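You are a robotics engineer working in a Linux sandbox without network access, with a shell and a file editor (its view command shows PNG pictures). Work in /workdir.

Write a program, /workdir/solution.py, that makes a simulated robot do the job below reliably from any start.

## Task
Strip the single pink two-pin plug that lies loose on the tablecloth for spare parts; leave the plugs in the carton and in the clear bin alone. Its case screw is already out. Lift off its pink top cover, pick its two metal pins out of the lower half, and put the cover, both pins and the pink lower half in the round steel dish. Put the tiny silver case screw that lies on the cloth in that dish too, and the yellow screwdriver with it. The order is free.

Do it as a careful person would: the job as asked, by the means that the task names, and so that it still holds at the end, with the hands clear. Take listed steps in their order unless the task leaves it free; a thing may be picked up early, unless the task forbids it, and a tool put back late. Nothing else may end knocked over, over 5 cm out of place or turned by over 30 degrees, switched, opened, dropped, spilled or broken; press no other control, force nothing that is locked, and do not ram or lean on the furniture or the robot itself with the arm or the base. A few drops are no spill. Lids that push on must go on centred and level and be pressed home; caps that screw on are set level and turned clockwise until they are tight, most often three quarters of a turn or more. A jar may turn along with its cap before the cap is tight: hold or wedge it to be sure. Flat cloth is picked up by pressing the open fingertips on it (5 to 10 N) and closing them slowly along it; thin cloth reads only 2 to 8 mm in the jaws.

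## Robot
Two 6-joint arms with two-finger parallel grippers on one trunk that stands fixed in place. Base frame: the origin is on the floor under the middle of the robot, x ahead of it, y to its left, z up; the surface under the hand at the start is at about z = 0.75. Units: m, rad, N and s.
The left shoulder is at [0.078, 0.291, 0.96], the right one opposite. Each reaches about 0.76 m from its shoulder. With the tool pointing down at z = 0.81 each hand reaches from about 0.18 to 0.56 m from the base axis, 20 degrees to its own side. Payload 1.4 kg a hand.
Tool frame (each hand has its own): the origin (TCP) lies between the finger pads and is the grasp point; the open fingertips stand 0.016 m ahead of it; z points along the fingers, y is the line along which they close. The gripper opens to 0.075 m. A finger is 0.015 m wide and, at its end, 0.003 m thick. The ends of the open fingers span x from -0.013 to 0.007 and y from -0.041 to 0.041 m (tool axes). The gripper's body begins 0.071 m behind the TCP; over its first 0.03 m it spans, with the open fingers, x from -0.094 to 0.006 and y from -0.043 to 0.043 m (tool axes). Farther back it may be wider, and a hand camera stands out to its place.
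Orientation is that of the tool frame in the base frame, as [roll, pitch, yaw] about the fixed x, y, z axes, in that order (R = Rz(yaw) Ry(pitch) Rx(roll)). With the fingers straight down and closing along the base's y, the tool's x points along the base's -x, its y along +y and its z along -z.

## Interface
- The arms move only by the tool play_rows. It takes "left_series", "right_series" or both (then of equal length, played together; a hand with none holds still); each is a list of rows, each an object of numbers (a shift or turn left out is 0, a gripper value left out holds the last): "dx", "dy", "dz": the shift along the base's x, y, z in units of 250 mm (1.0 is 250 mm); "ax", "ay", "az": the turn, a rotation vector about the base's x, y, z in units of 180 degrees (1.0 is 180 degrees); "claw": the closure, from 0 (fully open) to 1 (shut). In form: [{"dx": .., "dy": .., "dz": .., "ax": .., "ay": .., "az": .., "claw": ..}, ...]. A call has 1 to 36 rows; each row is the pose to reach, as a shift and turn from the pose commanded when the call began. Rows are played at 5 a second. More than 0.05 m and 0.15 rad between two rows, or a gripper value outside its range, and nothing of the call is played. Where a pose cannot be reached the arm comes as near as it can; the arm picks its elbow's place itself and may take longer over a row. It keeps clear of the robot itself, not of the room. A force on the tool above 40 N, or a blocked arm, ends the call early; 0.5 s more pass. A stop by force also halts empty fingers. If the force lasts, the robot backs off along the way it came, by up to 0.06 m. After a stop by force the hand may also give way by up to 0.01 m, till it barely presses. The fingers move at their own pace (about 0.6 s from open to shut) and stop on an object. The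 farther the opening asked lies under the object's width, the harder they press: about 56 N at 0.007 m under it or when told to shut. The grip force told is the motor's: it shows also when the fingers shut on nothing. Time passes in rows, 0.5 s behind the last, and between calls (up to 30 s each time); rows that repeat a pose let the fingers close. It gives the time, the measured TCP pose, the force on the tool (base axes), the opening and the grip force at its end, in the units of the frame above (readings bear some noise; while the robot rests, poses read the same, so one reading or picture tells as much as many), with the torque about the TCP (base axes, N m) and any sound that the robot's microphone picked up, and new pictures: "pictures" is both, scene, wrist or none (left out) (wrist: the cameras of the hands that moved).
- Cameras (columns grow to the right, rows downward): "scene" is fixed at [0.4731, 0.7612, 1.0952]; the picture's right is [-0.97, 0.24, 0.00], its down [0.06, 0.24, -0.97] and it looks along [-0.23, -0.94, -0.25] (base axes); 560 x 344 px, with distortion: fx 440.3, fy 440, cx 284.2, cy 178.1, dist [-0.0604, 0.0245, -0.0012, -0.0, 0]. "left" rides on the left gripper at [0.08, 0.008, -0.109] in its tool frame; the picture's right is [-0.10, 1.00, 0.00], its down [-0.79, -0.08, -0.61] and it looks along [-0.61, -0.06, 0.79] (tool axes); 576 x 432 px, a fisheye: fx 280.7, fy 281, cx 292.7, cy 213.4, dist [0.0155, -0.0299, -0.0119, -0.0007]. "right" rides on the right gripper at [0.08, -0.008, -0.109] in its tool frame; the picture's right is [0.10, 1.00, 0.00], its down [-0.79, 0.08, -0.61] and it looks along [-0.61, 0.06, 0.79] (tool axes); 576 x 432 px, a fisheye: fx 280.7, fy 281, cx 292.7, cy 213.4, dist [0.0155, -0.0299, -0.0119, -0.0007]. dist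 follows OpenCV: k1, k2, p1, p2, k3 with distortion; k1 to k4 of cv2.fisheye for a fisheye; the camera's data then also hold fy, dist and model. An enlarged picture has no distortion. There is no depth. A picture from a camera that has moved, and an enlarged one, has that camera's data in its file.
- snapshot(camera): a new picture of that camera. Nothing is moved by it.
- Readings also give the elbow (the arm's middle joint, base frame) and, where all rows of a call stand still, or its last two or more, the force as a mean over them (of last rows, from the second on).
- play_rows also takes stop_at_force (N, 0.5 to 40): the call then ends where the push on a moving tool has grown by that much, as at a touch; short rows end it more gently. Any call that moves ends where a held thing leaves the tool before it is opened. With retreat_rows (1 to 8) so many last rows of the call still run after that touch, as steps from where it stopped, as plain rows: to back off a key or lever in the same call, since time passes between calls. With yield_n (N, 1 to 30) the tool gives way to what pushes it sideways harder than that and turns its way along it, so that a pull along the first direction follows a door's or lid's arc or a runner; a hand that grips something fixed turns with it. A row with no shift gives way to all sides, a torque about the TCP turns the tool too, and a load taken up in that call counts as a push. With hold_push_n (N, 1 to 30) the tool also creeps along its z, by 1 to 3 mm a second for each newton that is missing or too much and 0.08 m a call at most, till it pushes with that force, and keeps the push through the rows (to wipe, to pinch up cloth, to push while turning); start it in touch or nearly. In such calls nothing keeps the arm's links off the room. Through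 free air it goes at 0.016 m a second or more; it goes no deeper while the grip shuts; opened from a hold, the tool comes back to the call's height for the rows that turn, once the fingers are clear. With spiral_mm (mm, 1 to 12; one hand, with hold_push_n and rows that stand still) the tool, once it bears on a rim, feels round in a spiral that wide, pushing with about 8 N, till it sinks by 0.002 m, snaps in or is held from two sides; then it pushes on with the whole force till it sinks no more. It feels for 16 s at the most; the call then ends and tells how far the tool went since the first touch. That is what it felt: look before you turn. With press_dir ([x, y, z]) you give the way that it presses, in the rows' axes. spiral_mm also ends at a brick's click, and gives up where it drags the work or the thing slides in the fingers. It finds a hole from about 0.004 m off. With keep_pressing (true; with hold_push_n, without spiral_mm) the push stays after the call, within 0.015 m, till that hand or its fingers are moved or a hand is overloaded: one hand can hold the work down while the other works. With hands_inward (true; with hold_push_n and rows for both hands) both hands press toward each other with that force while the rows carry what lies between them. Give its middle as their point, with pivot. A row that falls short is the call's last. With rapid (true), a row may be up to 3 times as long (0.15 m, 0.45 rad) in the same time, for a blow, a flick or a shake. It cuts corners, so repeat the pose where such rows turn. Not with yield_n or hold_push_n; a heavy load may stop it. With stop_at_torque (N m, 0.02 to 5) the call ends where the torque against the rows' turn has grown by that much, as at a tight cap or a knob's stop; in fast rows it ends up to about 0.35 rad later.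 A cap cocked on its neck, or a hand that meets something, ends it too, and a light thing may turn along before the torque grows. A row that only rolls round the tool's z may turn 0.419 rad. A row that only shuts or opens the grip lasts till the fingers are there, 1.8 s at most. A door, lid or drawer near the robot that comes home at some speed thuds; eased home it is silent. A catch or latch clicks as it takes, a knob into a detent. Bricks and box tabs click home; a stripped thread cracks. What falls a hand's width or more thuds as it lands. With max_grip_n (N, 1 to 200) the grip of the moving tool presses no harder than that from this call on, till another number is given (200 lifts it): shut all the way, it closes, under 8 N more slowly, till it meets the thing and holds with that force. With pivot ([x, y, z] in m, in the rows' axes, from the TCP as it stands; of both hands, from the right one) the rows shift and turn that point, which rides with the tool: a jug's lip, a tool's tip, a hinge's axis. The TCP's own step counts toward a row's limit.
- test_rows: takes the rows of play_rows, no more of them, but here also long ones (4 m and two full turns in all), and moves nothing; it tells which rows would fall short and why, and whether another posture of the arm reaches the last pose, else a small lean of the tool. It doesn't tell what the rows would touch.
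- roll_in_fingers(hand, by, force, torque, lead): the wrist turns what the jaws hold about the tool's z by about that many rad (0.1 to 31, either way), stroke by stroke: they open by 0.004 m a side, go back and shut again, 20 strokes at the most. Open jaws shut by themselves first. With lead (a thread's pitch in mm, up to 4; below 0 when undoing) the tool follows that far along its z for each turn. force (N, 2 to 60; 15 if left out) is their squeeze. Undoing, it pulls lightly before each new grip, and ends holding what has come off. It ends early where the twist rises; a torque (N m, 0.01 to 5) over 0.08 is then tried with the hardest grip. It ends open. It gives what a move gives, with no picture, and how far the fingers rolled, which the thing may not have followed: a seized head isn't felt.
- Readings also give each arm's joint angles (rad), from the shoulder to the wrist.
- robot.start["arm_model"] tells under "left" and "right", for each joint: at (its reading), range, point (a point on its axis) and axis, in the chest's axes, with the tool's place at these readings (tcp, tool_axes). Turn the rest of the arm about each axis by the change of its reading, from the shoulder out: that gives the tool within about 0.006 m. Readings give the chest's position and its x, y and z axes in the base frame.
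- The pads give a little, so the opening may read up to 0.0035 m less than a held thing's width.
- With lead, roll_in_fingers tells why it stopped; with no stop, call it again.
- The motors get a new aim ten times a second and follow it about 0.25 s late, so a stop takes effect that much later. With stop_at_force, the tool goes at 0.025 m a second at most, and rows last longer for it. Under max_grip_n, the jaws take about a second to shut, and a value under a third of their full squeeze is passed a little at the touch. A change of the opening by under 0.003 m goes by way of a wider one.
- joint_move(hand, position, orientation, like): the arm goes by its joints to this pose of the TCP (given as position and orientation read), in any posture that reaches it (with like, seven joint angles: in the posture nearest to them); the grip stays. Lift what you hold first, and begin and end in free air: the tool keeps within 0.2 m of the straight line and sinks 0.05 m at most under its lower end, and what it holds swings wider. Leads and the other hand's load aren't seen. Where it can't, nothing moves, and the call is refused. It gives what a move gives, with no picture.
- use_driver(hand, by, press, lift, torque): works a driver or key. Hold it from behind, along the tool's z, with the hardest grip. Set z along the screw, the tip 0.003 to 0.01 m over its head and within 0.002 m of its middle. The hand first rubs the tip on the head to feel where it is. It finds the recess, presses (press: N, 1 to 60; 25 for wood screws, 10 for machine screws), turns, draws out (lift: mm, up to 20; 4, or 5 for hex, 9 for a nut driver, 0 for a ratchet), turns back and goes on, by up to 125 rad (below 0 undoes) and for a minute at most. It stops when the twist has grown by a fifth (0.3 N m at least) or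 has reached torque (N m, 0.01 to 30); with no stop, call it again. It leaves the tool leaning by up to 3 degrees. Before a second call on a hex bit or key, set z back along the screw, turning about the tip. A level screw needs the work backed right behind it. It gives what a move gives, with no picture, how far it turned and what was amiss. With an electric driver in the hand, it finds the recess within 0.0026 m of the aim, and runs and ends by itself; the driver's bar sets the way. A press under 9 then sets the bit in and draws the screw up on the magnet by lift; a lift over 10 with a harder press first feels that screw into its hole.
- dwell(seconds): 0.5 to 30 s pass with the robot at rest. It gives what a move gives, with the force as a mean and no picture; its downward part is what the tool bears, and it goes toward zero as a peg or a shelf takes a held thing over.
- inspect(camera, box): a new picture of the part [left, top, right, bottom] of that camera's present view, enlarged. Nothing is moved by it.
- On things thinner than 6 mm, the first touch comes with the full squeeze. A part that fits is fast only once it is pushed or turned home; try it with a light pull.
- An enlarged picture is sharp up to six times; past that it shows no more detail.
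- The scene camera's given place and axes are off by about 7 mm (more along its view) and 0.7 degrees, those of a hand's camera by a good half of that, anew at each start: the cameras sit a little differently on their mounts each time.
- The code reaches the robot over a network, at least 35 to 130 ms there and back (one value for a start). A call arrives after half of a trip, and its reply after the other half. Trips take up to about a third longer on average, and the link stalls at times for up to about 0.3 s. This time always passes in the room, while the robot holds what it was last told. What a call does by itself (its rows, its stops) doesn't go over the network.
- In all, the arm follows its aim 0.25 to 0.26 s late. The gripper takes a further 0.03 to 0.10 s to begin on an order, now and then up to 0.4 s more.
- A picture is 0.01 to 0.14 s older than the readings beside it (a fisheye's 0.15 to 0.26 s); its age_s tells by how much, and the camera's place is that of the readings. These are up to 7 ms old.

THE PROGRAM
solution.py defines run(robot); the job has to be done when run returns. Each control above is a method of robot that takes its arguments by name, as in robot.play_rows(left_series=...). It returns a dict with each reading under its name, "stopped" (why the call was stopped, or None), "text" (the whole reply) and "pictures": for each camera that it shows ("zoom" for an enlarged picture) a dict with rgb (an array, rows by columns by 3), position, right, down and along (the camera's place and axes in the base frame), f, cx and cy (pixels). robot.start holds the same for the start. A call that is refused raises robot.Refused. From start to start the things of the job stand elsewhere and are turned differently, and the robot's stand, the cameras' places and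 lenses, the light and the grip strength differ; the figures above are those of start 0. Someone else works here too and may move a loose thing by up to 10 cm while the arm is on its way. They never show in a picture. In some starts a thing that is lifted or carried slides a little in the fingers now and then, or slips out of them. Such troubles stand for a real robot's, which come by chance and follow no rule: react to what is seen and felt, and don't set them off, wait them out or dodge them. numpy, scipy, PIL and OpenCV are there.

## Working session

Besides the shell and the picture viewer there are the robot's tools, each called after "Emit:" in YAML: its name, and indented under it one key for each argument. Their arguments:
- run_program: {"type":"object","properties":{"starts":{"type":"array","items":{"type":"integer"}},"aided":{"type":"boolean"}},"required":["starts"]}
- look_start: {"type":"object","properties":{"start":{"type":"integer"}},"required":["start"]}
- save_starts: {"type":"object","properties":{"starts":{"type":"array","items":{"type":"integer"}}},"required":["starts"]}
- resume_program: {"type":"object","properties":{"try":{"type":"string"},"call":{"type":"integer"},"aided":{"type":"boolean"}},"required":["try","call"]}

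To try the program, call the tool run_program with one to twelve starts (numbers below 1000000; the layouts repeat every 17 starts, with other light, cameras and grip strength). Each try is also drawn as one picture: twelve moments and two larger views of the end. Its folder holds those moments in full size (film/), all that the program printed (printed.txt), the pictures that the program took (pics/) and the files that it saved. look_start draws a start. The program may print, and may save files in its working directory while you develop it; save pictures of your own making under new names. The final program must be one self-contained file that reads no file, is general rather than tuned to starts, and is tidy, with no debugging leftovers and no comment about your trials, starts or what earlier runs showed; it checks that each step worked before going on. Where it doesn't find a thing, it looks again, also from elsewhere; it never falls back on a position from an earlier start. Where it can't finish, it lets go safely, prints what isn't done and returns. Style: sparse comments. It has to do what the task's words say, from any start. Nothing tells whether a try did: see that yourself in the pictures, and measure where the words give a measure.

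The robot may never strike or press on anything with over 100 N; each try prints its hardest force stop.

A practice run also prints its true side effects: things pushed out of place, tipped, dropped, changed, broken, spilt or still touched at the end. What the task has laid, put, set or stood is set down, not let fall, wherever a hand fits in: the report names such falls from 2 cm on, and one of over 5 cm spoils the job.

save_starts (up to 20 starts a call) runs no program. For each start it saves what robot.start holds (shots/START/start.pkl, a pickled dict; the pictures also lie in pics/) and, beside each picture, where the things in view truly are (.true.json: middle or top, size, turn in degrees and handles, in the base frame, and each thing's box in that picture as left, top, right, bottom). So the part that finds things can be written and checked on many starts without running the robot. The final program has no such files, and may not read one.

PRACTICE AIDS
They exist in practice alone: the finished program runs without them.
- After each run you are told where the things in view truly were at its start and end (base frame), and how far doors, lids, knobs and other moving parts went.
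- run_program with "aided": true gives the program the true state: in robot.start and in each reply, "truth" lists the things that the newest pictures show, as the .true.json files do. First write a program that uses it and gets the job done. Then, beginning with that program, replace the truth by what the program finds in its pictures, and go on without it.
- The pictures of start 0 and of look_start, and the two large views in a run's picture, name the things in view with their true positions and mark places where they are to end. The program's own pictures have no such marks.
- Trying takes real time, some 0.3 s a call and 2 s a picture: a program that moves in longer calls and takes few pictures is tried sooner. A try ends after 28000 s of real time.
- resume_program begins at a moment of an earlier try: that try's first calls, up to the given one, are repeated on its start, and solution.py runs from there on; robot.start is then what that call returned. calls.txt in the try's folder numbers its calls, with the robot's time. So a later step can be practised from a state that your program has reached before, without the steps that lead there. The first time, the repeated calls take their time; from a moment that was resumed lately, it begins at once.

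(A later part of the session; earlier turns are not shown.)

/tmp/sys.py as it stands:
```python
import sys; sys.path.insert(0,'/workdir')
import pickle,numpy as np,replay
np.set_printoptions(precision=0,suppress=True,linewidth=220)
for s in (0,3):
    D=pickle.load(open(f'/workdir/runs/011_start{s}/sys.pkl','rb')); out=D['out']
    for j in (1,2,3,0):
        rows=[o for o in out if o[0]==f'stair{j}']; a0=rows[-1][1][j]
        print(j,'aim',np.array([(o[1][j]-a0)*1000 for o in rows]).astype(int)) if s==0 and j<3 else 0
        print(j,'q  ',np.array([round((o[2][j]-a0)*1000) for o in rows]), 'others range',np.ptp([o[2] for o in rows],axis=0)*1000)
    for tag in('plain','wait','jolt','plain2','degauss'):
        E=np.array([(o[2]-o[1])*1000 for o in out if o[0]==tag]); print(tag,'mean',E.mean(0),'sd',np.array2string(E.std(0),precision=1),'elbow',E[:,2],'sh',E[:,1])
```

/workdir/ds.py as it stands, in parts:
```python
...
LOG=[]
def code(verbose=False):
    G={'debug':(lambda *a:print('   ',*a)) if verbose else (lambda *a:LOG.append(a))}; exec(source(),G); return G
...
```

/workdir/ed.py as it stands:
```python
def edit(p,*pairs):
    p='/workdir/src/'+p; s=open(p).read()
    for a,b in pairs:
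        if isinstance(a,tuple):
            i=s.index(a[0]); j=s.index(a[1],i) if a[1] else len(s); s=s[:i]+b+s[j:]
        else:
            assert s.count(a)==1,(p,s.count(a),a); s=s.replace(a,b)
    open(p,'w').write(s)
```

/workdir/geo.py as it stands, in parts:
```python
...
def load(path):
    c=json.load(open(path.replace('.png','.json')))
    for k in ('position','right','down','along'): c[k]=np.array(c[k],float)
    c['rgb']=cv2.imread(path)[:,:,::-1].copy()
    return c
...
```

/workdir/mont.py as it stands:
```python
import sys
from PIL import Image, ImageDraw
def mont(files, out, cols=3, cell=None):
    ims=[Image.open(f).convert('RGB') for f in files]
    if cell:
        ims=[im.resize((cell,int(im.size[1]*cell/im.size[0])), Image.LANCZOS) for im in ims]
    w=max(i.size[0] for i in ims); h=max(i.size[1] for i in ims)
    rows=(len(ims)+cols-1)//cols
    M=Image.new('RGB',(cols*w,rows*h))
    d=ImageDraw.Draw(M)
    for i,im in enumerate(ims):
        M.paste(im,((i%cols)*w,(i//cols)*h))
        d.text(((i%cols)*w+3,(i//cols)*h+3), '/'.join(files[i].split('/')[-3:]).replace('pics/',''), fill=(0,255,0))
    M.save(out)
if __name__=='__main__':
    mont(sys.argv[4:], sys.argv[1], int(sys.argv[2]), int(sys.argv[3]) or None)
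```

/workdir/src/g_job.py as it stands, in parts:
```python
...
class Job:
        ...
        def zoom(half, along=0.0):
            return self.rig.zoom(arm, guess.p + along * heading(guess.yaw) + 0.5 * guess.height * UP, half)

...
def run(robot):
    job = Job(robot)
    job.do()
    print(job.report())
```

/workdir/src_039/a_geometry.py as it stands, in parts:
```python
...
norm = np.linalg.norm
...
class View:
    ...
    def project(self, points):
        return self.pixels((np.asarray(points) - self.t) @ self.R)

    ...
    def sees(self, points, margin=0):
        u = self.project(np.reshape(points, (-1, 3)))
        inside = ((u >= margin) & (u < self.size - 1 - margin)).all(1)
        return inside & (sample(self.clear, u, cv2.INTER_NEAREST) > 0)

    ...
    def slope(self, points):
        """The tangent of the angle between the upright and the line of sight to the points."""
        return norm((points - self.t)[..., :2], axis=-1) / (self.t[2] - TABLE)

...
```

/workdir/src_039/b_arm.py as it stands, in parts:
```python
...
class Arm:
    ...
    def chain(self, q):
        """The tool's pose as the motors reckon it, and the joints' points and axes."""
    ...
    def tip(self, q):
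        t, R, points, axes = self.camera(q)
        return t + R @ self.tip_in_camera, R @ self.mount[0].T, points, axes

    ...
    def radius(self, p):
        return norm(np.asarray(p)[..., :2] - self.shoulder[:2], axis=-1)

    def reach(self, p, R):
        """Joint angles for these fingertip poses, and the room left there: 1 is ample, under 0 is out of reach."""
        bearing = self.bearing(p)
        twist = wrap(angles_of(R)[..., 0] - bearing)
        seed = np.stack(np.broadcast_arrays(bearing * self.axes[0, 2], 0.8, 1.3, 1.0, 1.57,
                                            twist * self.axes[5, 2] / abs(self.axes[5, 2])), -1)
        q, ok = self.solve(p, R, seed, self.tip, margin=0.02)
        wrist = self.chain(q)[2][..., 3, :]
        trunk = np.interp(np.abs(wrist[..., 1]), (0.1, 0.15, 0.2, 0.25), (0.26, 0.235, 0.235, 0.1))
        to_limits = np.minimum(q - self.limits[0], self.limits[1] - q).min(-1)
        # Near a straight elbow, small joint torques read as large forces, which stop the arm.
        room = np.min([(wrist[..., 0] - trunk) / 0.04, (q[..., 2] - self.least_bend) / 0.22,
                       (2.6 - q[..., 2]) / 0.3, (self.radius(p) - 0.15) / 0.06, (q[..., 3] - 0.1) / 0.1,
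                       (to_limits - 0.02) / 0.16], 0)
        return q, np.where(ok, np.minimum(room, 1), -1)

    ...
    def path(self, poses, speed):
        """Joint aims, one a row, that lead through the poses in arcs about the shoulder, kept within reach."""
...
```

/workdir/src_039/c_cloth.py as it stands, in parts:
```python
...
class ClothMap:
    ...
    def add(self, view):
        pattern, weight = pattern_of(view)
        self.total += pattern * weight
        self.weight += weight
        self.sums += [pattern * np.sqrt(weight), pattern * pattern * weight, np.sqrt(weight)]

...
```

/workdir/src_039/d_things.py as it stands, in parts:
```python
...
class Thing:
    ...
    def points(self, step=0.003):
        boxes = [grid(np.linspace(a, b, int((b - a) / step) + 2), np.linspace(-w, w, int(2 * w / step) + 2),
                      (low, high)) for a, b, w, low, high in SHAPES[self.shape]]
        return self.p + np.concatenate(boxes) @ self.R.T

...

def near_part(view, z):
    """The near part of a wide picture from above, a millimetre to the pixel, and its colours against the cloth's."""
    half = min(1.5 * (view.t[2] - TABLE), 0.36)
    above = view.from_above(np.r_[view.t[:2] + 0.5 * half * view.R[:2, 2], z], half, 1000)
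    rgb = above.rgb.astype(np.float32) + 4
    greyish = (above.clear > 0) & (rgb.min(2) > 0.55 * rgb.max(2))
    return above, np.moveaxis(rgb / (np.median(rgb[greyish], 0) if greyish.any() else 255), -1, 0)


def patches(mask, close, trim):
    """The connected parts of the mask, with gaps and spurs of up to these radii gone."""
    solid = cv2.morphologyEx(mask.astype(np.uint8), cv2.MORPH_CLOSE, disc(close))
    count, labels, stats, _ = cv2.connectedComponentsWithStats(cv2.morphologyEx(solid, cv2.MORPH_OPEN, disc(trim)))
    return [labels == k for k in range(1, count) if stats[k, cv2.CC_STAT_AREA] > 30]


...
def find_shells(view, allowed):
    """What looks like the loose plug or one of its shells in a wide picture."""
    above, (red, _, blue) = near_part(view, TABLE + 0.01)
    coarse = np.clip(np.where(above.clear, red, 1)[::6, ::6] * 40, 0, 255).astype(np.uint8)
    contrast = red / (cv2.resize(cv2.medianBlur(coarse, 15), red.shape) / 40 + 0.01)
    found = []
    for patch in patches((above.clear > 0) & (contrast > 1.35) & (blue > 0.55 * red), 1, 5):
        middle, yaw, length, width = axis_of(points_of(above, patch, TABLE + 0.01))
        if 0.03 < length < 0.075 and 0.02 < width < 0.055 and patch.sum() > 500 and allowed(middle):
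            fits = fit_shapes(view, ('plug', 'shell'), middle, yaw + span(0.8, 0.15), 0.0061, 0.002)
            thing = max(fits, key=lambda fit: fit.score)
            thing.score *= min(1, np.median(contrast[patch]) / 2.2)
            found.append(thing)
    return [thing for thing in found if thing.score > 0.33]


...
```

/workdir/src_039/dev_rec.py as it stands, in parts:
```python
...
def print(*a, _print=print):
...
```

```bash
cd /workdir; cat > zooms.py <<'E'
"""zooms.py: where each enlarged picture of a run looks"""
import glob,json,numpy as np,os,cv2
def zooms(run,z=0.755):
    out=[]
    for f in sorted(glob.glob(f'runs/{run}/pics/*zoom.png')):
        j=json.load(open(f[:-4]+'.json')); h,w=cv2.imread(f).shape[:2]
        j=j['camera'] if isinstance(j.get('camera'),dict) else j
        d=np.array(j['along'])+np.array(j['right'])*(w/2-j['cx'])/j['f']+np.array(j['down'])*(h/2-j['cy'])/j['f']
        p=np.array(j['position']); out.append((f,int(os.path.basename(f).split('_')[0]),p+d*(z-p[2])/d[2],p,j['f']))
    return out
E
python3 - <<'E'
import sys; sys.path.insert(0,'/workdir')
from zooms import *
Z=zooms('039_start938204')
print(len(Z)); print([(n,np.round(g[:2],2).tolist()) for f,n,g,p,F in Z if np.linalg.norm(g[:2]-(0.214,0.276))<0.035])
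print([(n,np.round(g[:2],2).tolist()) for f,n,g,p,F in Z if np.linalg.norm(g[:2]-(0.434,0.028))<0.05])
print(' '.join(os.path.basename(f)[:5].replace('_','') for f in sorted(glob.glob('runs/039_start938204/pics/*.png'))[20:]))
print(' '.join(os.path.basename(f)[:5].replace('_','') for f in sorted(glob.glob('runs/039_start70789/pics/*.png'))[-22:]))
E
```

```text
70
[(381, [0.22, 0.28]), (388, [0.21, 0.28]), (396, [0.25, 0.27]), (403, [0.21, 0.28])]
[(432, [0.45, 0.03]), (466, [0.47, 0.04]), (498, [0.44, -0.01]), (530, [0.41, 0.01]), (565, [0.46, 0.05]), (641, [0.43, 0.03])]
036r 041r 045r 048r 052r 058l 063r 069l 074r 079l 085r 090l 093l 097l 100l 104l 107l 111l 114l 119r 124l 125z 129l 132l 137r 140r 145l 148l 151l 156r 159r 164l 167l 171l 174l 179r 182r 185r 188r 192r 195r 198r 203l 208r 211r 215l 219l 222l 225l 228l 232l 235l 239r 244l 248r 253l 256l 259l 262l 267r 271l 274l 278l 281l 284l 287l 290l 293l 297l 301r 305l 310r 314l 317l 318z 321l 322z 323z 324z 325z 326z 327z 328z 329z 330z 331z 332z 333z 335z 336z 337z 338z 339z 340z 343l 344z 345z 346z 347z 348z 349z 350z 351z 354l 355z 356z 357z 358z 359z 360z 361z 362z 365l 366z 367z 368z 371l 372z 373z 374z 375z 376z 379l 380z 381z 387r 388z 392l 393z 394z 395z 396z 402r 403z 407r 420r 431r 432z 438l 439z 443l 455l 465l 466z 470l 471z 476l 487l 497l 498z 503l 504z 508l 517l 520l 529l 530z 535l 536z 540l 550l 564l 565z 570l 571z 572z 575l 578l 581l 584l 587l 590l 593l 596l 599l 603l 606l 609l 610z 613l 614z 618l 628l 640l 641z
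212z 217r 218z 222r 234r 249r 250z 257r 258z 259z 260z 261z 265l 266z 267z 273r 274z 275z 279r 295r 306r 307z
```

```bash
cd /workdir && a=runs/039_start938204/pics; b=runs/039_start70789/pics; python3 mont.py /tmp/m.png 5 310 $a/124_left.png $a/125_zoom.png $a/570_left.png $a/571_zoom.png $a/572_zoom.png $a/575_left.png $a/609_left.png $a/610_zoom.png $a/613_left.png $a/614_zoom.png $b/257_right.png $b/258_zoom.png $b/259_zoom.png $b/260_zoom.png $b/261_zoom.png $a/387_right.png $a/388_zoom.png $a/402_right.png $a/403_zoom.png $a/407_right.png
```

```text
(no output)
```

View /tmp/m.png

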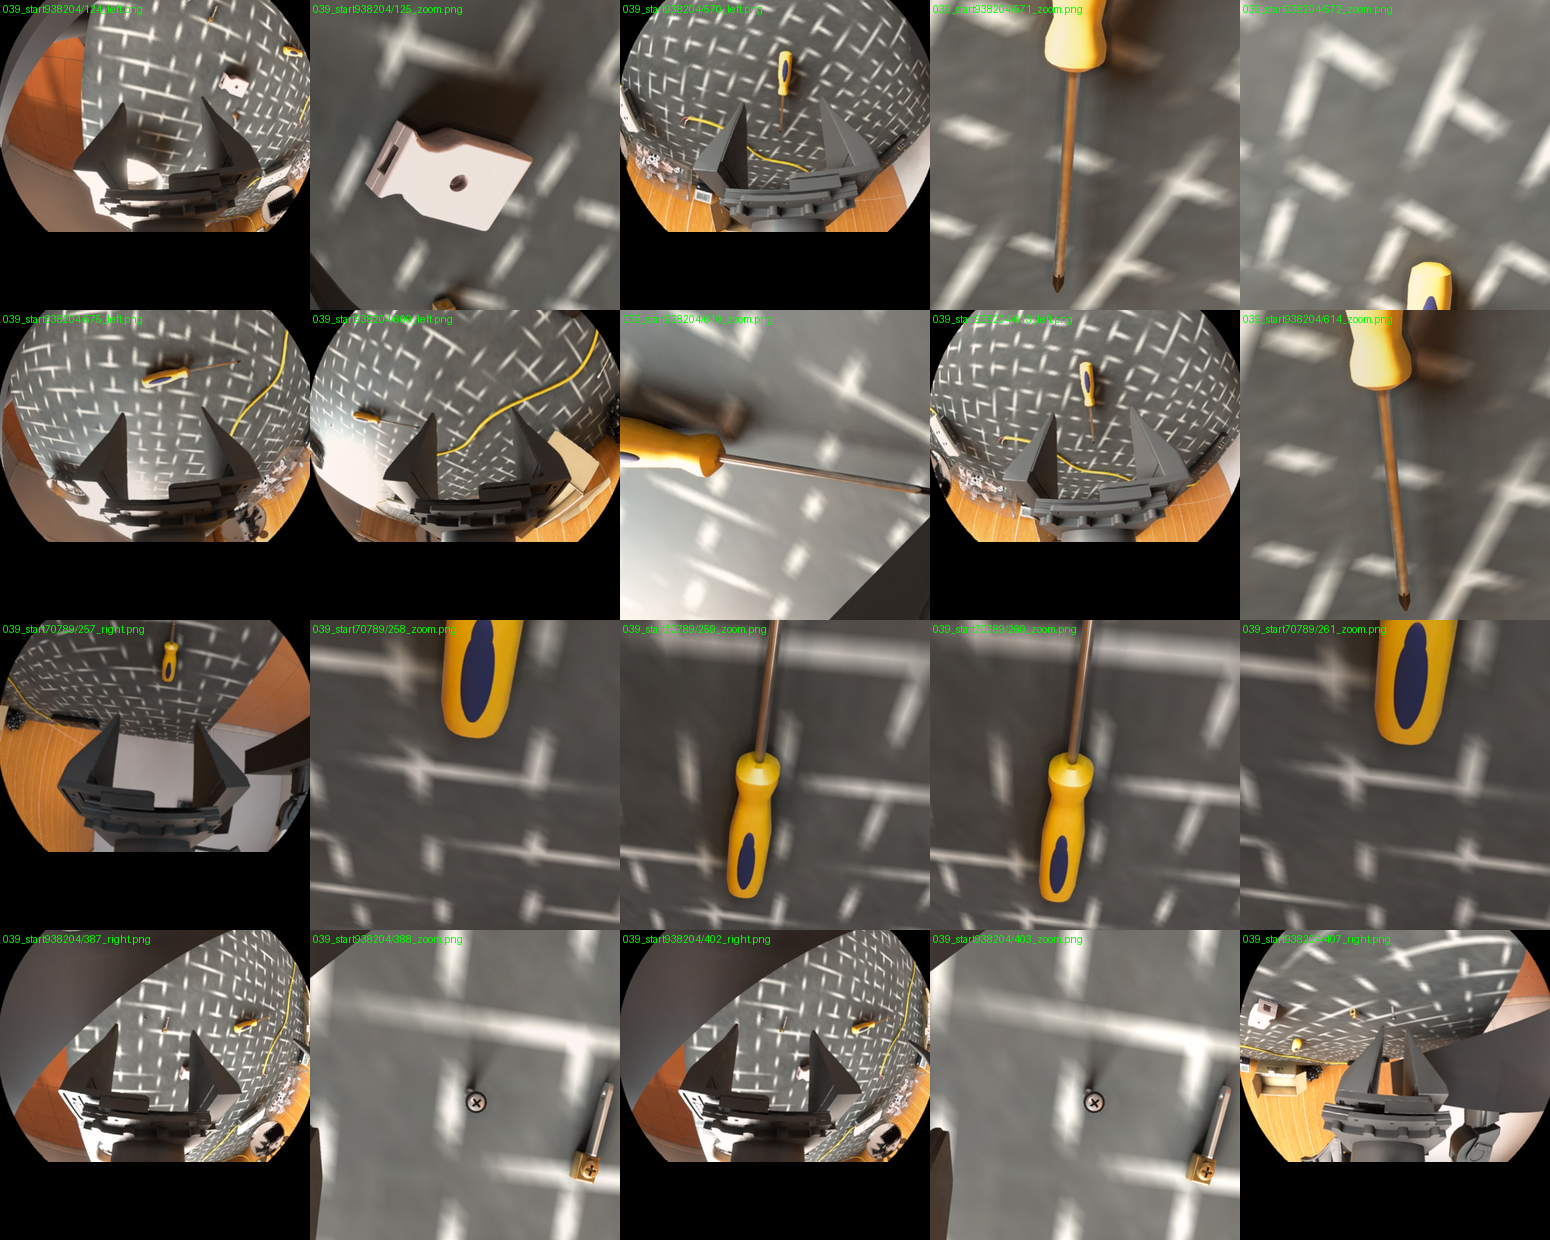

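```bash
cd /workdir && sed -n '/^class View/,/def project/p' src/a_geometry.py; cat > handles.py <<'E'
"""handles.py [statements]: how often find_handles sees the screwdriver in the wide pictures of final runs (poses as read)"""
import sys,glob,json,os,cv2,numpy as np,pickle
from multiprocessing import Pool
from ds import *
G=code(); exec(sys.argv[1] if len(sys.argv)>1 else '',G); norm=np.linalg.norm
def true_handle(layout):
    for f in glob.glob(f'shots/{layout}/pics/*.true.json'):
        T=json.load(open(f)); T=T if isinstance(T,list) else next(v for v in T.values() if isinstance(v,list) and v and isinstance(v[0],dict))
        for t in T:
            if t['name']=='yellow screwdriver':
                y=np.radians(t['yaw']); return np.array(t['centre'])-0.038*np.array([np.cos(y),np.sin(y),0])
def view_of(f):
    j=json.load(open(f[:-4]+'.json')); j=dict(j['camera'] if isinstance(j.get('camera'),dict) else j,rgb=cv2.imread(f)[:,:,::-1].copy())
    return G['View'](j)
def one(run):
    p=true_handle(int(run.split('start')[1])%17); res=[]
    fs=sorted(glob.glob(run+'/pics/*left.png')+glob.glob(run+'/pics/*right.png'))[:-4]
    for f in fs:
        v=view_of(f); u=v.project(p)
        good=v.slope(p)<1.1 and v.sees(p+0.05*G['CIRCLE'][:,0]).all() and u[1]<165
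        if not good: continue
        found=G['find_handles'](v,lambda m:True)
        res.append((f,any(norm(t.p-p)<0.04 for t in found),sum(norm(t.p-p)>0.04 and t.p[0]>0.2 for t in found),u))
    return res
if __name__=='__main__':
    runs=sorted(glob.glob('runs/03[6-9]_*')+glob.glob('runs/04*')); R=Pool(2).map(one,runs); pickle.dump(R,open('/tmp/handles.pkl','wb'))
    print(' '.join(f"{r.split('start')[1]}:{sum(x[1] for x in res)}/{len(res)}"+(f"+{sum(x[2] for x in res)}f" if sum(x[2] for x in res) else '') for r,res in zip(runs,R)))
E
export OMP_NUM_THREADS=1 OPENBLAS_NUM_THREADS=1; time python3 handles.py
```

```text
class View:
    """A picture with its camera's place t and axes R."""

    def __init__(self, picture):
        self.rgb = np.asarray(picture['rgb'])
        self.focal = np.array([picture['f'], picture.get('fy', picture['f'])])
        self.centre = np.array([picture['cx'], picture['cy']])
        self.size = np.array(self.rgb.shape[1::-1])
        self.dist = np.array(picture['dist']) if picture.get('model') == 'fisheye' else None
        axes = np.stack([picture['right'], picture['down'], picture['along']], 1)
        self.R = Rotation.from_matrix(axes).as_matrix()
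        self.t = np.array(picture['position'], float)
        self.clear = np.ones(self.rgb.shape[:2], np.uint8)
        self.cache = {}

    def bent(self, angle):
        a2, k = angle * angle, self.dist
        return angle * (1 + a2 * (k[0] + a2 * (k[1] + a2 * (k[2] + a2 * k[3]))))

    def pixels(self, d):
        """Pixels of points given in the camera's axes."""
        if self.dist is None:
            return self.centre + self.focal * d[..., :2] / np.maximum(d[..., 2:], 1e-3)
        r = np.hypot(d[..., 0], d[..., 1]) + 1e-12
        angle = np.arctan2(r, d[..., 2])
        scale = np.where(angle < 1.3, self.bent(angle), 3.0) / r
        return self.centre + self.focal * d[..., :2] * scale[..., None]

    def rays(self, u):
        a = (np.asarray(u, float) - self.centre) / self.focal
        r = norm(a, axis=-1, keepdims=True) + 1e-12
        angle = np.arctan(r) if self.dist is None else r
        for _ in range(0 if self.dist is None else 10):
            angle = np.minimum(angle + r - self.bent(angle), 1.35)
        return np.concatenate([a / r * np.sin(angle), np.cos(angle)], -1)

    def project(self, points):
277866:4/4 663170:2/2 693710:7/7 785849:2/3 787833:6/6 843833:3/3 892404:2/2 112749:5/7 263308:4/4 265719:2/2 424408:12/12+2f 666529:3/3 669369:4/4 892404:2/2 271165:9/9+3f 377774:2/2 690505:3/3 742204:2/2 823664:2/2 931993:9/9+1f 973433:2/2 185062:2/2 582339:2/2 614025:6/6 630928:3/3 68896:3/3 70789:5/5 938204:0/14
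real	0m15.897s
user	0m21.669s
sys	0m1.504s
```

```bash
cd /workdir && cat > reach8.py <<'E'
import sys,pickle,numpy as np
from ds import *
G=code(); exec(sys.argv[1] if len(sys.argv)>1 else '',G)
class R: pass
robot=R(); robot.start=pickle.load(open('shots/8/start.pkl','rb')); job=G['Job'](robot); job.dish=np.array([0.434,0.028,0.75])
print([a.shoulder.round(3) for a in job.rig.arms])
xs=np.arange(0.17,0.261,0.01); print('y/x  '+' '.join(f'{x:7.2f}' for x in xs))
for y in np.arange(0.24,0.321,0.02):
    row=[]
    for x in xs:
        G['plan_grip'](job.rig.arms,G['Thing']('upright screw',np.array([x,y]),0.0),[],job.dish); c=LOG[-1][2]
        row.append('/'.join('--' if not np.isfinite(k) else f'{k:2.0f}' for k in c))
    print(f'{y:.2f} '+' '.join(f'{r:>7}' for r in row))
E
export OMP_NUM_THREADS=1 OPENBLAS_NUM_THREADS=1; time python3 reach8.py; grep -h "grip plan upright" runs/015_start110/debug.txt runs/*start127/debug.txt runs/0[12]*/debug.txt 2>/dev/null | awk '{print}' | grep -E "\[ ?0\.(1|20|21|22)" | sort -u | cut -c1-130 | head -14
```

```text
[array([0.06 , 0.3  , 0.919]), array([ 0.06 , -0.3  ,  0.919])]
y/x     0.17    0.18    0.19    0.20    0.21    0.22    0.23    0.24    0.25    0.26
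0.24   --/--   --/ 5   --/ 5   --/ 4   --/ 3    3/ 3    2/ 3    1/ 3    0/ 2    0/ 2
0.26   --/--   --/--   --/--   --/ 6   --/ 4   --/ 4    2/ 4    1/ 3    0/ 3    0/ 3
0.28   --/--   --/--   --/--   --/--   --/ 6   --/ 5    3/ 5    2/ 4    1/ 4    0/ 3
0.30   --/--   --/--   --/--   --/--   --/--   --/--    3/--    2/ 6    1/ 6    0/ 4
0.32   --/--   --/--   --/--   --/--   --/--   --/--    3/--    2/--    1/--    0/--
[c104 p73] grip plan upright screw [1.4, 4.1] left [0.206 0.279 0.756] [-15. -17.   0.] 0.021
[c108 p75] grip plan upright screw [1.4, 4.3] left [0.206 0.278 0.756] [ -9. -17.   0.] 0.021
[c50 p31] grip plan upright screw [2.8, 0.3] right [0.218 0.093 0.756] [ 32. -11.   0.] 0.021
[c51 p32] grip plan upright screw [0.3, 2.6] left [0.207 0.278 0.756] [ -5. -11.   0.] 0.021
[c55 p33] grip plan upright screw [2.9, 0.3] right [0.217 0.094 0.756] [ 22. -11.   0.] 0.021
[c55 p34] grip plan upright screw [0.3, 2.2] left [0.206 0.278 0.756] [-15. -11.   0.] 0.021
[c75 p54] grip plan upright screw [0.1, 0.2] left [0.246 0.095 0.755] [-55.   6.   0.] 0.021
real	0m42.576s
user	0m41.727s
sys	0m0.935s
```

```bash
cd /workdir && for d in src_020 src_022 src_026; do grep -n -A3 "room = np.min" $d/b_arm.py | cut -c1-150 | head -3; done; for f in $(grep -l "grip plan upright screw.*\[0.2[01][0-9]* *0.2[78]" runs/*/debug.txt); do echo $f; grep -m4 -A0 "grip plan upright\|closed" $f | cut -c1-120; head -4 $(dirname $f)/printed.txt | cut -c1-160; done; python3 - <<'E'
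import pickle,cv2,numpy as np,sys
sys.argv=sys.argv[:1]
from handles import *
R=pickle.load(open('/tmp/handles.pkl','rb')); ims=[]
bad=[x for res in R for x in res if not x[1]]
p=None
for f,_,_,u in bad[:3]+bad[3::2][:7]:
    v=view_of(f); above,(red,green,blue)=G['near_part'](v,0.7585)
    p=true_handle(int(f.split('start')[1].split('/')[0])%17); c=np.int32(above.project(p))
    m=((blue<0.55*green)*100+(green>0.6*red)*0).astype(np.uint8); m=np.dstack([(blue<0.55*green),(green>0.6*red),(red>0.9)]).astype(np.uint8)*255
    cut=lambda a:cv2.getRectSubPix(np.ascontiguousarray(a),(130,130),tuple(map(float,c)))
    ims.append(np.vstack([cut(above.rgb[:,:,::-1]),cut(m)]))
cv2.imwrite('/tmp/m.png',np.hstack(ims))
E
```

```text
125:        room = np.min([(wrist[..., 0] - trunk) / 0.04, (q[..., 2] - 0.3) / 0.5, (2.6 - q[..., 2]) / 0.3,
126-                       (q[..., 3] - 0.1) / 0.1, (to_limits - 0.02) / 0.16], 0)
127-        return q, np.where(ok, np.minimum(room, 1), -1)
125:        room = np.min([(wrist[..., 0] - trunk) / 0.04, (q[..., 2] - 0.3) / 0.5, (2.6 - q[..., 2]) / 0.3,
126-                       (self.radius(p) - 0.15) / 0.06, (q[..., 3] - 0.1) / 0.1, (to_limits - 0.02) / 0.16], 0)
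127-        return q, np.where(ok, np.minimum(room, 1), -1)
125:        room = np.min([(wrist[..., 0] - trunk) / 0.04, (q[..., 2] - 0.3) / 0.5, (2.6 - q[..., 2]) / 0.3,
126-                       (self.radius(p) - 0.15) / 0.06, (q[..., 3] - 0.1) / 0.1, (to_limits - 0.02) / 0.16], 0)
127-        return q, np.where(ok, np.minimum(room, 1), -1)
runs/018_start127/debug.txt
[c51 p32] grip plan upright screw [0.3, 2.6] left [0.207 0.278 0.756] [ -5. -11.   0.] 0.021
--
[c55 p34] grip plan upright screw [0.3, 2.2] left [0.206 0.278 0.756] [-15. -11.   0.] 0.021
--
[c72 p35] closed 4.1 off [-0.32  -0.387  0.168] [-0.07  0.16  0.03]
--
[c105 p43] closed 5.0 off [-0.396  0.236  0.236] [-0.07 -0.03  0.04]
[c280] stored ['screw', 'pin', 'pin', 'shell', 'shell', 'screwdriver']
runs/021_start986008/debug.txt
[c104 p73] grip plan upright screw [1.4, 4.1] left [0.206 0.279 0.756] [-15. -17.   0.] 0.021
--
[c108 p75] grip plan upright screw [1.4, 4.3] left [0.206 0.278 0.756] [ -9. -17.   0.] 0.021
--
[c117 p76] closed 3.9 off [0.185 0.366 0.42 ] [-0.46 -0.09  0.84]
--
[c151 p82] closed 5.6 off [-0.427  0.695  0.262] [ 0.25 -0.05  0.06]
[c71] the arm fell short
[c304] Everything is in the dish.
```

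View /tmp/m.png

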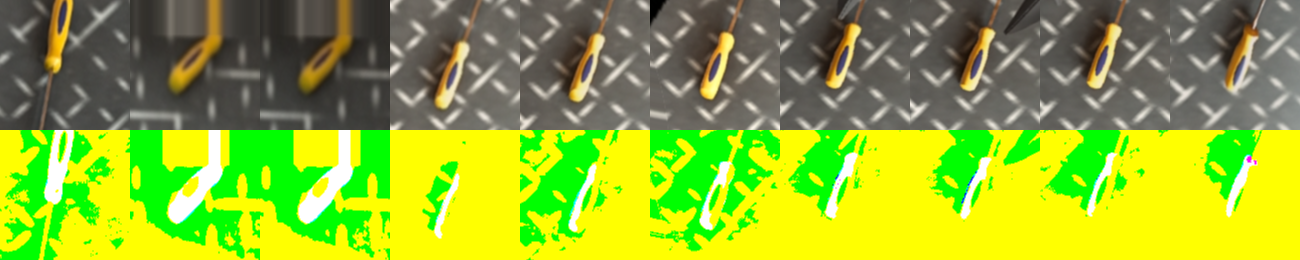

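```bash
cd /workdir && export OMP_NUM_THREADS=1 OPENBLAS_NUM_THREADS=1; grep -E "^\[c(6[0-9]|7[0-9]|8[0-9]) " runs/021_start986008/debug.txt | grep -E "look over|regained|short" | cut -c1-160; python3 - <<'E'
import pickle,numpy as np,glob
from ds import *
G=code()
class R: pass
robot=R(); robot.start=pickle.load(open('shots/8/start.pkl','rb')); arms=G['Rig'](robot).arms
log=pickle.load(open('runs/021_start986008/log.pkl','rb'))['log']
for c in range(68,73):
    t=log[c][2].get('text','')
    if 'reach' in t: print(c,[l for l in t.split('\n') if 'reach' in l][0][:420])
rows=[]
for f in glob.glob('runs/0[123]*/log.pkl'):
    try: log=pickle.load(open(f,'rb'))['log']
    except Exception: continue
    for c,(n,a,r) in enumerate(log):
        for arm in arms:
            if n=='play_rows' and arm.name+'_series' in a and arm.name+'_position' in r:
                p=np.array(r[arm.name+'_position']); Rm=G['Rotation'].from_euler('xyz',r[arm.name+'_orientation']).as_matrix(); tip=p+Rm@G['TIP']
                if arm.radius(tip)<0.19:
                    q=np.array(r[arm.name+'_joint angles'])[G['JOINTS']]; pts=arm.chain(q)[2]; cam=p+Rm@arm.mount[1]
                    rows.append((round(float(arm.radius(tip)),3),f[5:-8],c,arm.name[0],'z',round(tip[2],2),'cam r',round(float(arm.radius(cam)),3),'camx',round(cam[0],3),'camz',round(cam[2],2),'wrist r',round(float(arm.radius(pts[3])),3),'q2',q[2].round(2),'SHORT' if 'out of reach' in r.get('text','') else ''))
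seen=set()
for r in sorted(rows):
    k=(r[1],round(r[0],2),round(r[5]*20),r[-1])
    if k not in seen: seen.add(k); print(*r)
    if len(seen)>24: break
E
python3 - <<'E'
import sys; sys.path.insert(0,'/workdir')
from ed import edit
edit('d_things.py',
("""    found = []
    for patch in patches((above.clear > 0) & (blue < 0.55 * green) & (green > 0.6 * red) & (red > 0.9), 5, 2):
""","""    yellow = (green - blue > np.minimum(0.45 * green, 0.5)) & (green > 0.6 * red) & (red > 0.9)
    found = []
    for patch in patches((above.clear > 0) & yellow, 5, 2):
"""))
E
python3 handles.py
```

```text
[c64 p45] look over [0.421 0.3   0.75 ] left [0.416 0.292 0.83 ] [ 0. -6.  0.]
[c70 p49] look over [0.196 0.284 0.75 ] left [0.175 0.278 0.83 ] [ -7. -11.   0.]
[c71 p49] PRINT the arm fell short
[c72 p49] regained [ 0.    -0.3    0.001]
[c72 p49] look over [0.327 0.319 0.75 ] left [0.322 0.311 0.83 ] [ 4. -6.  0.]
[c82 p57] look over [0.393 0.24  0.75 ] left [0.386 0.233 0.83 ] [-10.  -6.   0.]
71 left hand out of reach, approached as far as the arm can: row 9 (row 9: the arm would meet the robot's body; short by 0.022 m and 0.017 rad)
0.145 021_start986008 71 l z 0.83 cam r 0.086 camx 0.146 camz 0.97 wrist r 0.232 q2 2.41 SHORT
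0.145 021_start986008 100 l z 0.83 cam r 0.088 camx 0.146 camz 0.97 wrist r 0.234 q2 2.4 
0.148 021_start986008 119 l z 0.83 cam r 0.106 camx 0.166 camz 0.98 wrist r 0.263 q2 2.31 
0.149 018_start127 74 l z 0.83 cam r 0.097 camx 0.157 camz 0.97 wrist r 0.243 q2 2.37 
0.151 018_start127 73 l z 0.77 cam r 0.097 camx 0.157 camz 0.91 wrist r 0.242 q2 2.46 
0.151 021_start986008 118 l z 0.77 cam r 0.108 camx 0.167 camz 0.92 wrist r 0.263 q2 2.38 
0.154 018_start126 774 l z 0.85 cam r 0.093 camx 0.153 camz 0.99 wrist r 0.237 q2 2.34 SHORT
0.156 018_start127 52 l z 0.83 cam r 0.099 camx 0.158 camz 0.97 wrist r 0.246 q2 2.36 
0.156 018_start127 60 l z 0.76 cam r 0.101 camx 0.161 camz 0.9 wrist r 0.245 q2 2.46 
0.156 021_start986008 113 l z 0.76 cam r 0.111 camx 0.171 camz 0.9 wrist r 0.266 q2 2.38 
0.179 023_start2408 1201 l z 0.83 cam r 0.144 camx 0.202 camz 0.96 wrist r 0.213 q2 2.45 
0.18 024_start1711 235 r z 0.83 cam r 0.119 camx 0.167 camz 0.96 wrist r 0.23 q2 2.4 
0.182 021_start986008 153 l z 0.83 cam r 0.169 camx 0.222 camz 0.96 wrist r 0.267 q2 2.28 
0.182 025_start4503 310 r z 0.83 cam r 0.093 camx 0.152 camz 0.95 wrist r 0.208 q2 2.47 
0.184 018_start127 107 l z 0.83 cam r 0.156 camx 0.208 camz 0.96 wrist r 0.237 q2 2.38 
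0.185 021_start986008 152 l z 0.77 cam r 0.17 camx 0.224 camz 0.91 wrist r 0.267 q2 2.36 
0.187 018_start127 106 l z 0.77 cam r 0.157 camx 0.209 camz 0.9 wrist r 0.237 q2 2.48 
0.189 021_start986008 140 l z 0.83 cam r 0.174 camx 0.228 camz 0.97 wrist r 0.272 q2 2.25 
0.189 021_start986008 149 l z 0.75 cam r 0.173 camx 0.226 camz 0.89 wrist r 0.269 q2 2.37 
277866:4/4 663170:2/2 693710:7/7 785849:2/3 787833:6/6 843833:3/3 892404:2/2+1f 112749:5/7 263308:4/4 265719:2/2 424408:12/12+2f 666529:3/3 669369:4/4 892404:2/2+1f 271165:9/9+3f 377774:2/2 690505:3/3 742204:2/2 823664:2/2 931993:9/9 973433:2/2 185062:2/2 582339:2/2+1f 614025:6/6 630928:3/3 68896:3/3 70789:5/5 938204:8/14
```

```bash
cd /workdir && export OMP_NUM_THREADS=1 OPENBLAS_NUM_THREADS=1; python3 - <<'E'
from ed import edit
edit('b_arm.py',
("""        wrist = self.chain(q)[2][..., 3, :]
""","""        tool, axes, points, _ = self.chain(q)
        wrist, camera = points[..., 3, :], tool + axes @ self.mount[1]
        shoulder = np.minimum(self.radius(camera) - 0.093, self.radius(p) - 0.12)
"""),
("""                       (2.6 - q[..., 2]) / 0.3, (self.radius(p) - 0.15) / 0.06, (q[..., 3] - 0.1) / 0.1,
                       (to_limits - 0.02) / 0.16], 0)
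""","""                       (2.6 - q[..., 2]) / 0.3, (q[..., 3] - 0.1) / 0.1, (to_limits - 0.02) / 0.16], 0)
"""),
("""(wrist[..., 0] - trunk) / 0.04, (q""","""(wrist[..., 0] - trunk) / 0.04, shoulder / 0.04, (q"""))
E
python3 reach8.py; python3 - <<'E'
import pickle,cv2,numpy as np,sys
sys.argv=sys.argv[:1]
from handles import *
R=pickle.load(open('/tmp/handles.pkl','rb')); ims=[]
bad=[x for res in R for x in res if not x[1] and '938204' in x[0]]+[x for res in R for x in res if x[1] and '938204' in x[0]][:2]+[res[0] for res in R[::9]]
for f,_,_,u in bad[:11]:
    v=view_of(f); above,(red,green,blue)=G['near_part'](v,0.7585)
    p=true_handle(int(f.split('start')[1].split('/')[0])%17); c=np.int32(above.project(p))
    cut=lambda a:cv2.getRectSubPix(np.ascontiguousarray(a),(120,120),tuple(map(float,c)))
    m=np.dstack([green-blue>np.minimum(.45*green,t) for t in (.5,.35,.22)]).astype(np.uint8)*255
    m2=np.dstack([blue<t*green for t in (.65,.75,.85)]).astype(np.uint8)*255
    ims.append(np.vstack([cut(above.rgb[:,:,::-1]),cut(m),cut(m2)]))
cv2.imwrite('/tmp/m.png',np.hstack(ims))
E
```

```text
[array([0.06 , 0.3  , 0.919]), array([ 0.06 , -0.3  ,  0.919])]
y/x     0.17    0.18    0.19    0.20    0.21    0.22    0.23    0.24    0.25    0.26
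0.24   --/--    4/ 5    2/ 5    2/ 4    1/ 3    1/ 3    1/ 3    0/ 3    0/ 2    0/ 2
0.26   --/--   --/--    4/--    2/ 6    1/ 4    1/ 4    1/ 4    0/ 3    0/ 3    0/ 3
0.28   --/--   --/--    5/--    3/--    2/ 6    1/ 5    1/ 5    0/ 4    0/ 4    0/ 3
0.30   --/--   --/--   --/--    3/--    2/--    1/--    1/--    1/ 6    0/ 6    0/ 4
0.32   --/--   --/--    5/--    3/--    2/--    1/--    1/--    0/--    0/--    0/--
```

View /tmp/m.png

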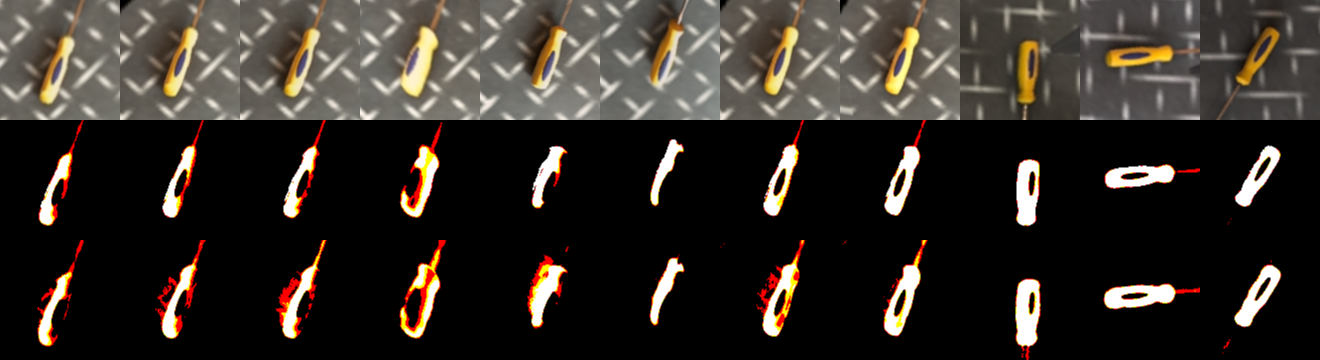

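```bash
cd /workdir; ls; cat handles.py; grep -n "def find_handles" -A45 src/d_things.py
```

```text
__pycache__
an1.py
an2.py
an3.py
ba.py
blades.py
build.sh
dry.py
dry2.py
ds.py
e1.py
e10.py
e11.py
e12.py
e13.py
e2.py
e3.py
e4.py
e5.py
e5c.py
e6.py
e7.py
e8.py
e9.py
ed.py
elb.py
events.py
exp.py
exp_core.py
exp_data.py
exp_self.py
exp_sys.py
exp_touch.py
final.py
final_026.py
final_030.py
final_036.py
final_037.py
final_039.py
fit.py
fresh.py
geo.py
good_020.py
handles.py
kin.py
leads.py
lg.py
mont.py
moves.py
pics
pins.py
placed.py
pv.py
reach.py
reach8.py
replay.py
rp.py
runs
shots
sim.pkl
slam.py
slides.py
solution.py
src
src_020
src_022
src_026
src_030
src_036
src_037
src_039
stage.py
start0
t1.py
t10.py
t11.py
t12.py
t2.py
t3.py
t4.py
t5.py
t6.py
t7.py
t8.py
t9.py
zooms.py
"""handles.py [statements]: how often find_handles sees the screwdriver in the wide pictures of final runs (poses as read)"""
import sys,glob,json,os,cv2,numpy as np,pickle
from multiprocessing import Pool
from ds import *
G=code(); exec(sys.argv[1] if len(sys.argv)>1 else '',G); norm=np.linalg.norm
def true_handle(layout):
    for f in glob.glob(f'shots/{layout}/pics/*.true.json'):
        T=json.load(open(f)); T=T if isinstance(T,list) else next(v for v in T.values() if isinstance(v,list) and v and isinstance(v[0],dict))
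        for t in T:
            if t['name']=='yellow screwdriver':
                y=np.radians(t['yaw']); return np.array(t['centre'])-0.038*np.array([np.cos(y),np.sin(y),0])
def view_of(f):
    j=json.load(open(f[:-4]+'.json')); j=dict(j['camera'] if isinstance(j.get('camera'),dict) else j,rgb=cv2.imread(f)[:,:,::-1].copy())
    return G['View'](j)
def one(run):
    p=true_handle(int(run.split('start')[1])%17); res=[]
    fs=sorted(glob.glob(run+'/pics/*left.png')+glob.glob(run+'/pics/*right.png'))[:-4]
    for f in fs:
        v=view_of(f); u=v.project(p)
        good=v.slope(p)<1.1 and v.sees(p+0.05*G['CIRCLE'][:,0]).all() and u[1]<165
        if not good: continue
        found=G['find_handles'](v,lambda m:True)
        res.append((f,any(norm(t.p-p)<0.04 for t in found),sum(norm(t.p-p)>0.04 and t.p[0]>0.2 for t in found),u))
    return res
if __name__=='__main__':
    runs=sorted(glob.glob('runs/03[6-9]_*')+glob.glob('runs/04*')); R=Pool(2).map(one,runs); pickle.dump(R,open('/tmp/handles.pkl','wb'))
    print(' '.join(f"{r.split('start')[1]}:{sum(x[1] for x in res)}/{len(res)}"+(f"+{sum(x[2] for x in res)}f" if sum(x[2] for x in res) else '') for r,res in zip(runs,R)))
197:def find_handles(view, allowed):
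198-    """Yellow handles in a wide picture, which seldom shows at which end the shaft is."""
199-    above, (red, green, blue) = near_part(view, TABLE + 0.0085)
200-    inner = cv2.erode(above.clear, disc(2), borderValue=0)
201-    yellow = (green - blue > np.minimum(0.45 * green, 0.5)) & (green > 0.6 * red) & (red > 0.9)
202-    found = []
203-    for patch in patches((above.clear > 0) & yellow, 5, 2):
204-        middle, yaw, length, width = axis_of(points_of(above, patch, TABLE + 0.0085))
205-        handle_sized = 0.052 < length < 0.08 and 0.014 < width < 0.03 and patch.sum() > 680
206-        if handle_sized and inner[patch].all() and allowed(middle):
207-            found.append(Thing('screwdriver', middle, yaw, 1 / (1 + view.slope(middle))))
208-    return found
209-
210-
211-def find_shaft(view, handle):
212-    """The screwdriver with its shaft at the end where a close view from above shows it, or None."""
213-    fit, = fit_shapes(view, ['screwdriver'], handle.p + 0.01 * UP, handle.yaw + span(0.07, 0.015), 0.0021, 0.001)
214-    debug('shaft', round(fit.score, 2))
215-    return Thing('screwdriver', handle.p, fit.yaw) if fit.score > 0.27 else None
216-
217-
218-def sharp_spots(view):
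219-    """Small sharp patches in a close view from above, as (mask, whether seen whole)."""
220-    mm = view.per_metre(view.ground(view.size / 2)) * 1e-3
221-    sharp = view.sharpness()[0] * cv2.erode(view.clear, disc(2))
222-    dense = blur(sharp, 0.5 * mm)
223-    level = 0.06 + 3 * blur(np.minimum(sharp, 0.15), 12 * mm)
224-    standing_out = blur(dense, 0.6 * mm) > 1.6 * level
225-    inner = cv2.erode(view.clear, disc(mm + 2), borderValue=0)
226-    return [(spot, inner[spot].all()) for spot in patches(dense > level, 1.2 * mm, 0)
227-            if spot.sum() > 4 * mm * mm and standing_out[spot].any()
228-            and np.ptp(np.argwhere(spot), axis=0).max() < 70 * mm]
229-
230-
231-def lies_there(view, thing, others):
232-    """Whether a close view from above shows sharp edges at the thing's place that are not the others'."""
233-    points = points_of(view, view.sharpness()[0] * cv2.erode(view.clear, disc(2)) > 0.25, thing.p[2] + 0.004)[::3]
234-    own = np.all([thing.distance(points) < 0.025] + [other.distance(points) > 0.004 for other in others], 0)
235-    debug('lies there', round(3 * own.sum() / view.per_metre(thing.p) ** 2 * 1e6))
236-    return 3 * own.sum() / view.per_metre(thing.p) ** 2 > 12e-6
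237-
238-
239-def fit_upright_screw(view, spot, base):
240-    heads = np.unique(np.round(points_of(view, spot, base + 0.014) / 0.0005), axis=0) * 0.0005
241-    slope, away = view.slope(heads.mean(0)) + 0.01, np.arctan2(*(heads.mean(0) - view.t)[1::-1])
242-    near = CIRCLE[::2][CIRCLE[::2, :, 0].mean(1) < 0]
```

```bash
cd /workdir; diff -r src src_039; wc -l src/*.py solution.py
```

```text
diff -r src/b_arm.py src_039/b_arm.py
122,124c122
<         tool, axes, points, _ = self.chain(q)
<         wrist, camera = points[..., 3, :], tool + axes @ self.mount[1]
<         shoulder = np.minimum(self.radius(camera) - 0.093, self.radius(p) - 0.12)
---
>         wrist = self.chain(q)[2][..., 3, :]
128,129c126,128
<         room = np.min([(wrist[..., 0] - trunk) / 0.04, shoulder / 0.04, (q[..., 2] - self.least_bend) / 0.22,
<                        (2.6 - q[..., 2]) / 0.3, (q[..., 3] - 0.1) / 0.1, (to_limits - 0.02) / 0.16], 0)
---
>         room = np.min([(wrist[..., 0] - trunk) / 0.04, (q[..., 2] - self.least_bend) / 0.22,
>                        (2.6 - q[..., 2]) / 0.3, (self.radius(p) - 0.15) / 0.06, (q[..., 3] - 0.1) / 0.1,
>                        (to_limits - 0.02) / 0.16], 0)
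diff -r src/d_things.py src_039/d_things.py
201d200
<     yellow = (green - blue > np.minimum(0.45 * green, 0.5)) & (green > 0.6 * red) & (red > 0.9)
203c202
<     for patch in patches((above.clear > 0) & yellow, 5, 2):
---
>     for patch in patches((above.clear > 0) & (blue < 0.55 * green) & (green > 0.6 * red) & (red > 0.9), 5, 2):
   200 src/a_geometry.py
   224 src/b_arm.py
   195 src/c_cloth.py
   297 src/d_things.py
   131 src/dev_rec.py
   185 src/e_rig.py
   155 src/f_plan.py
   530 src/g_job.py
  1759 solution.py
  3676 total
```

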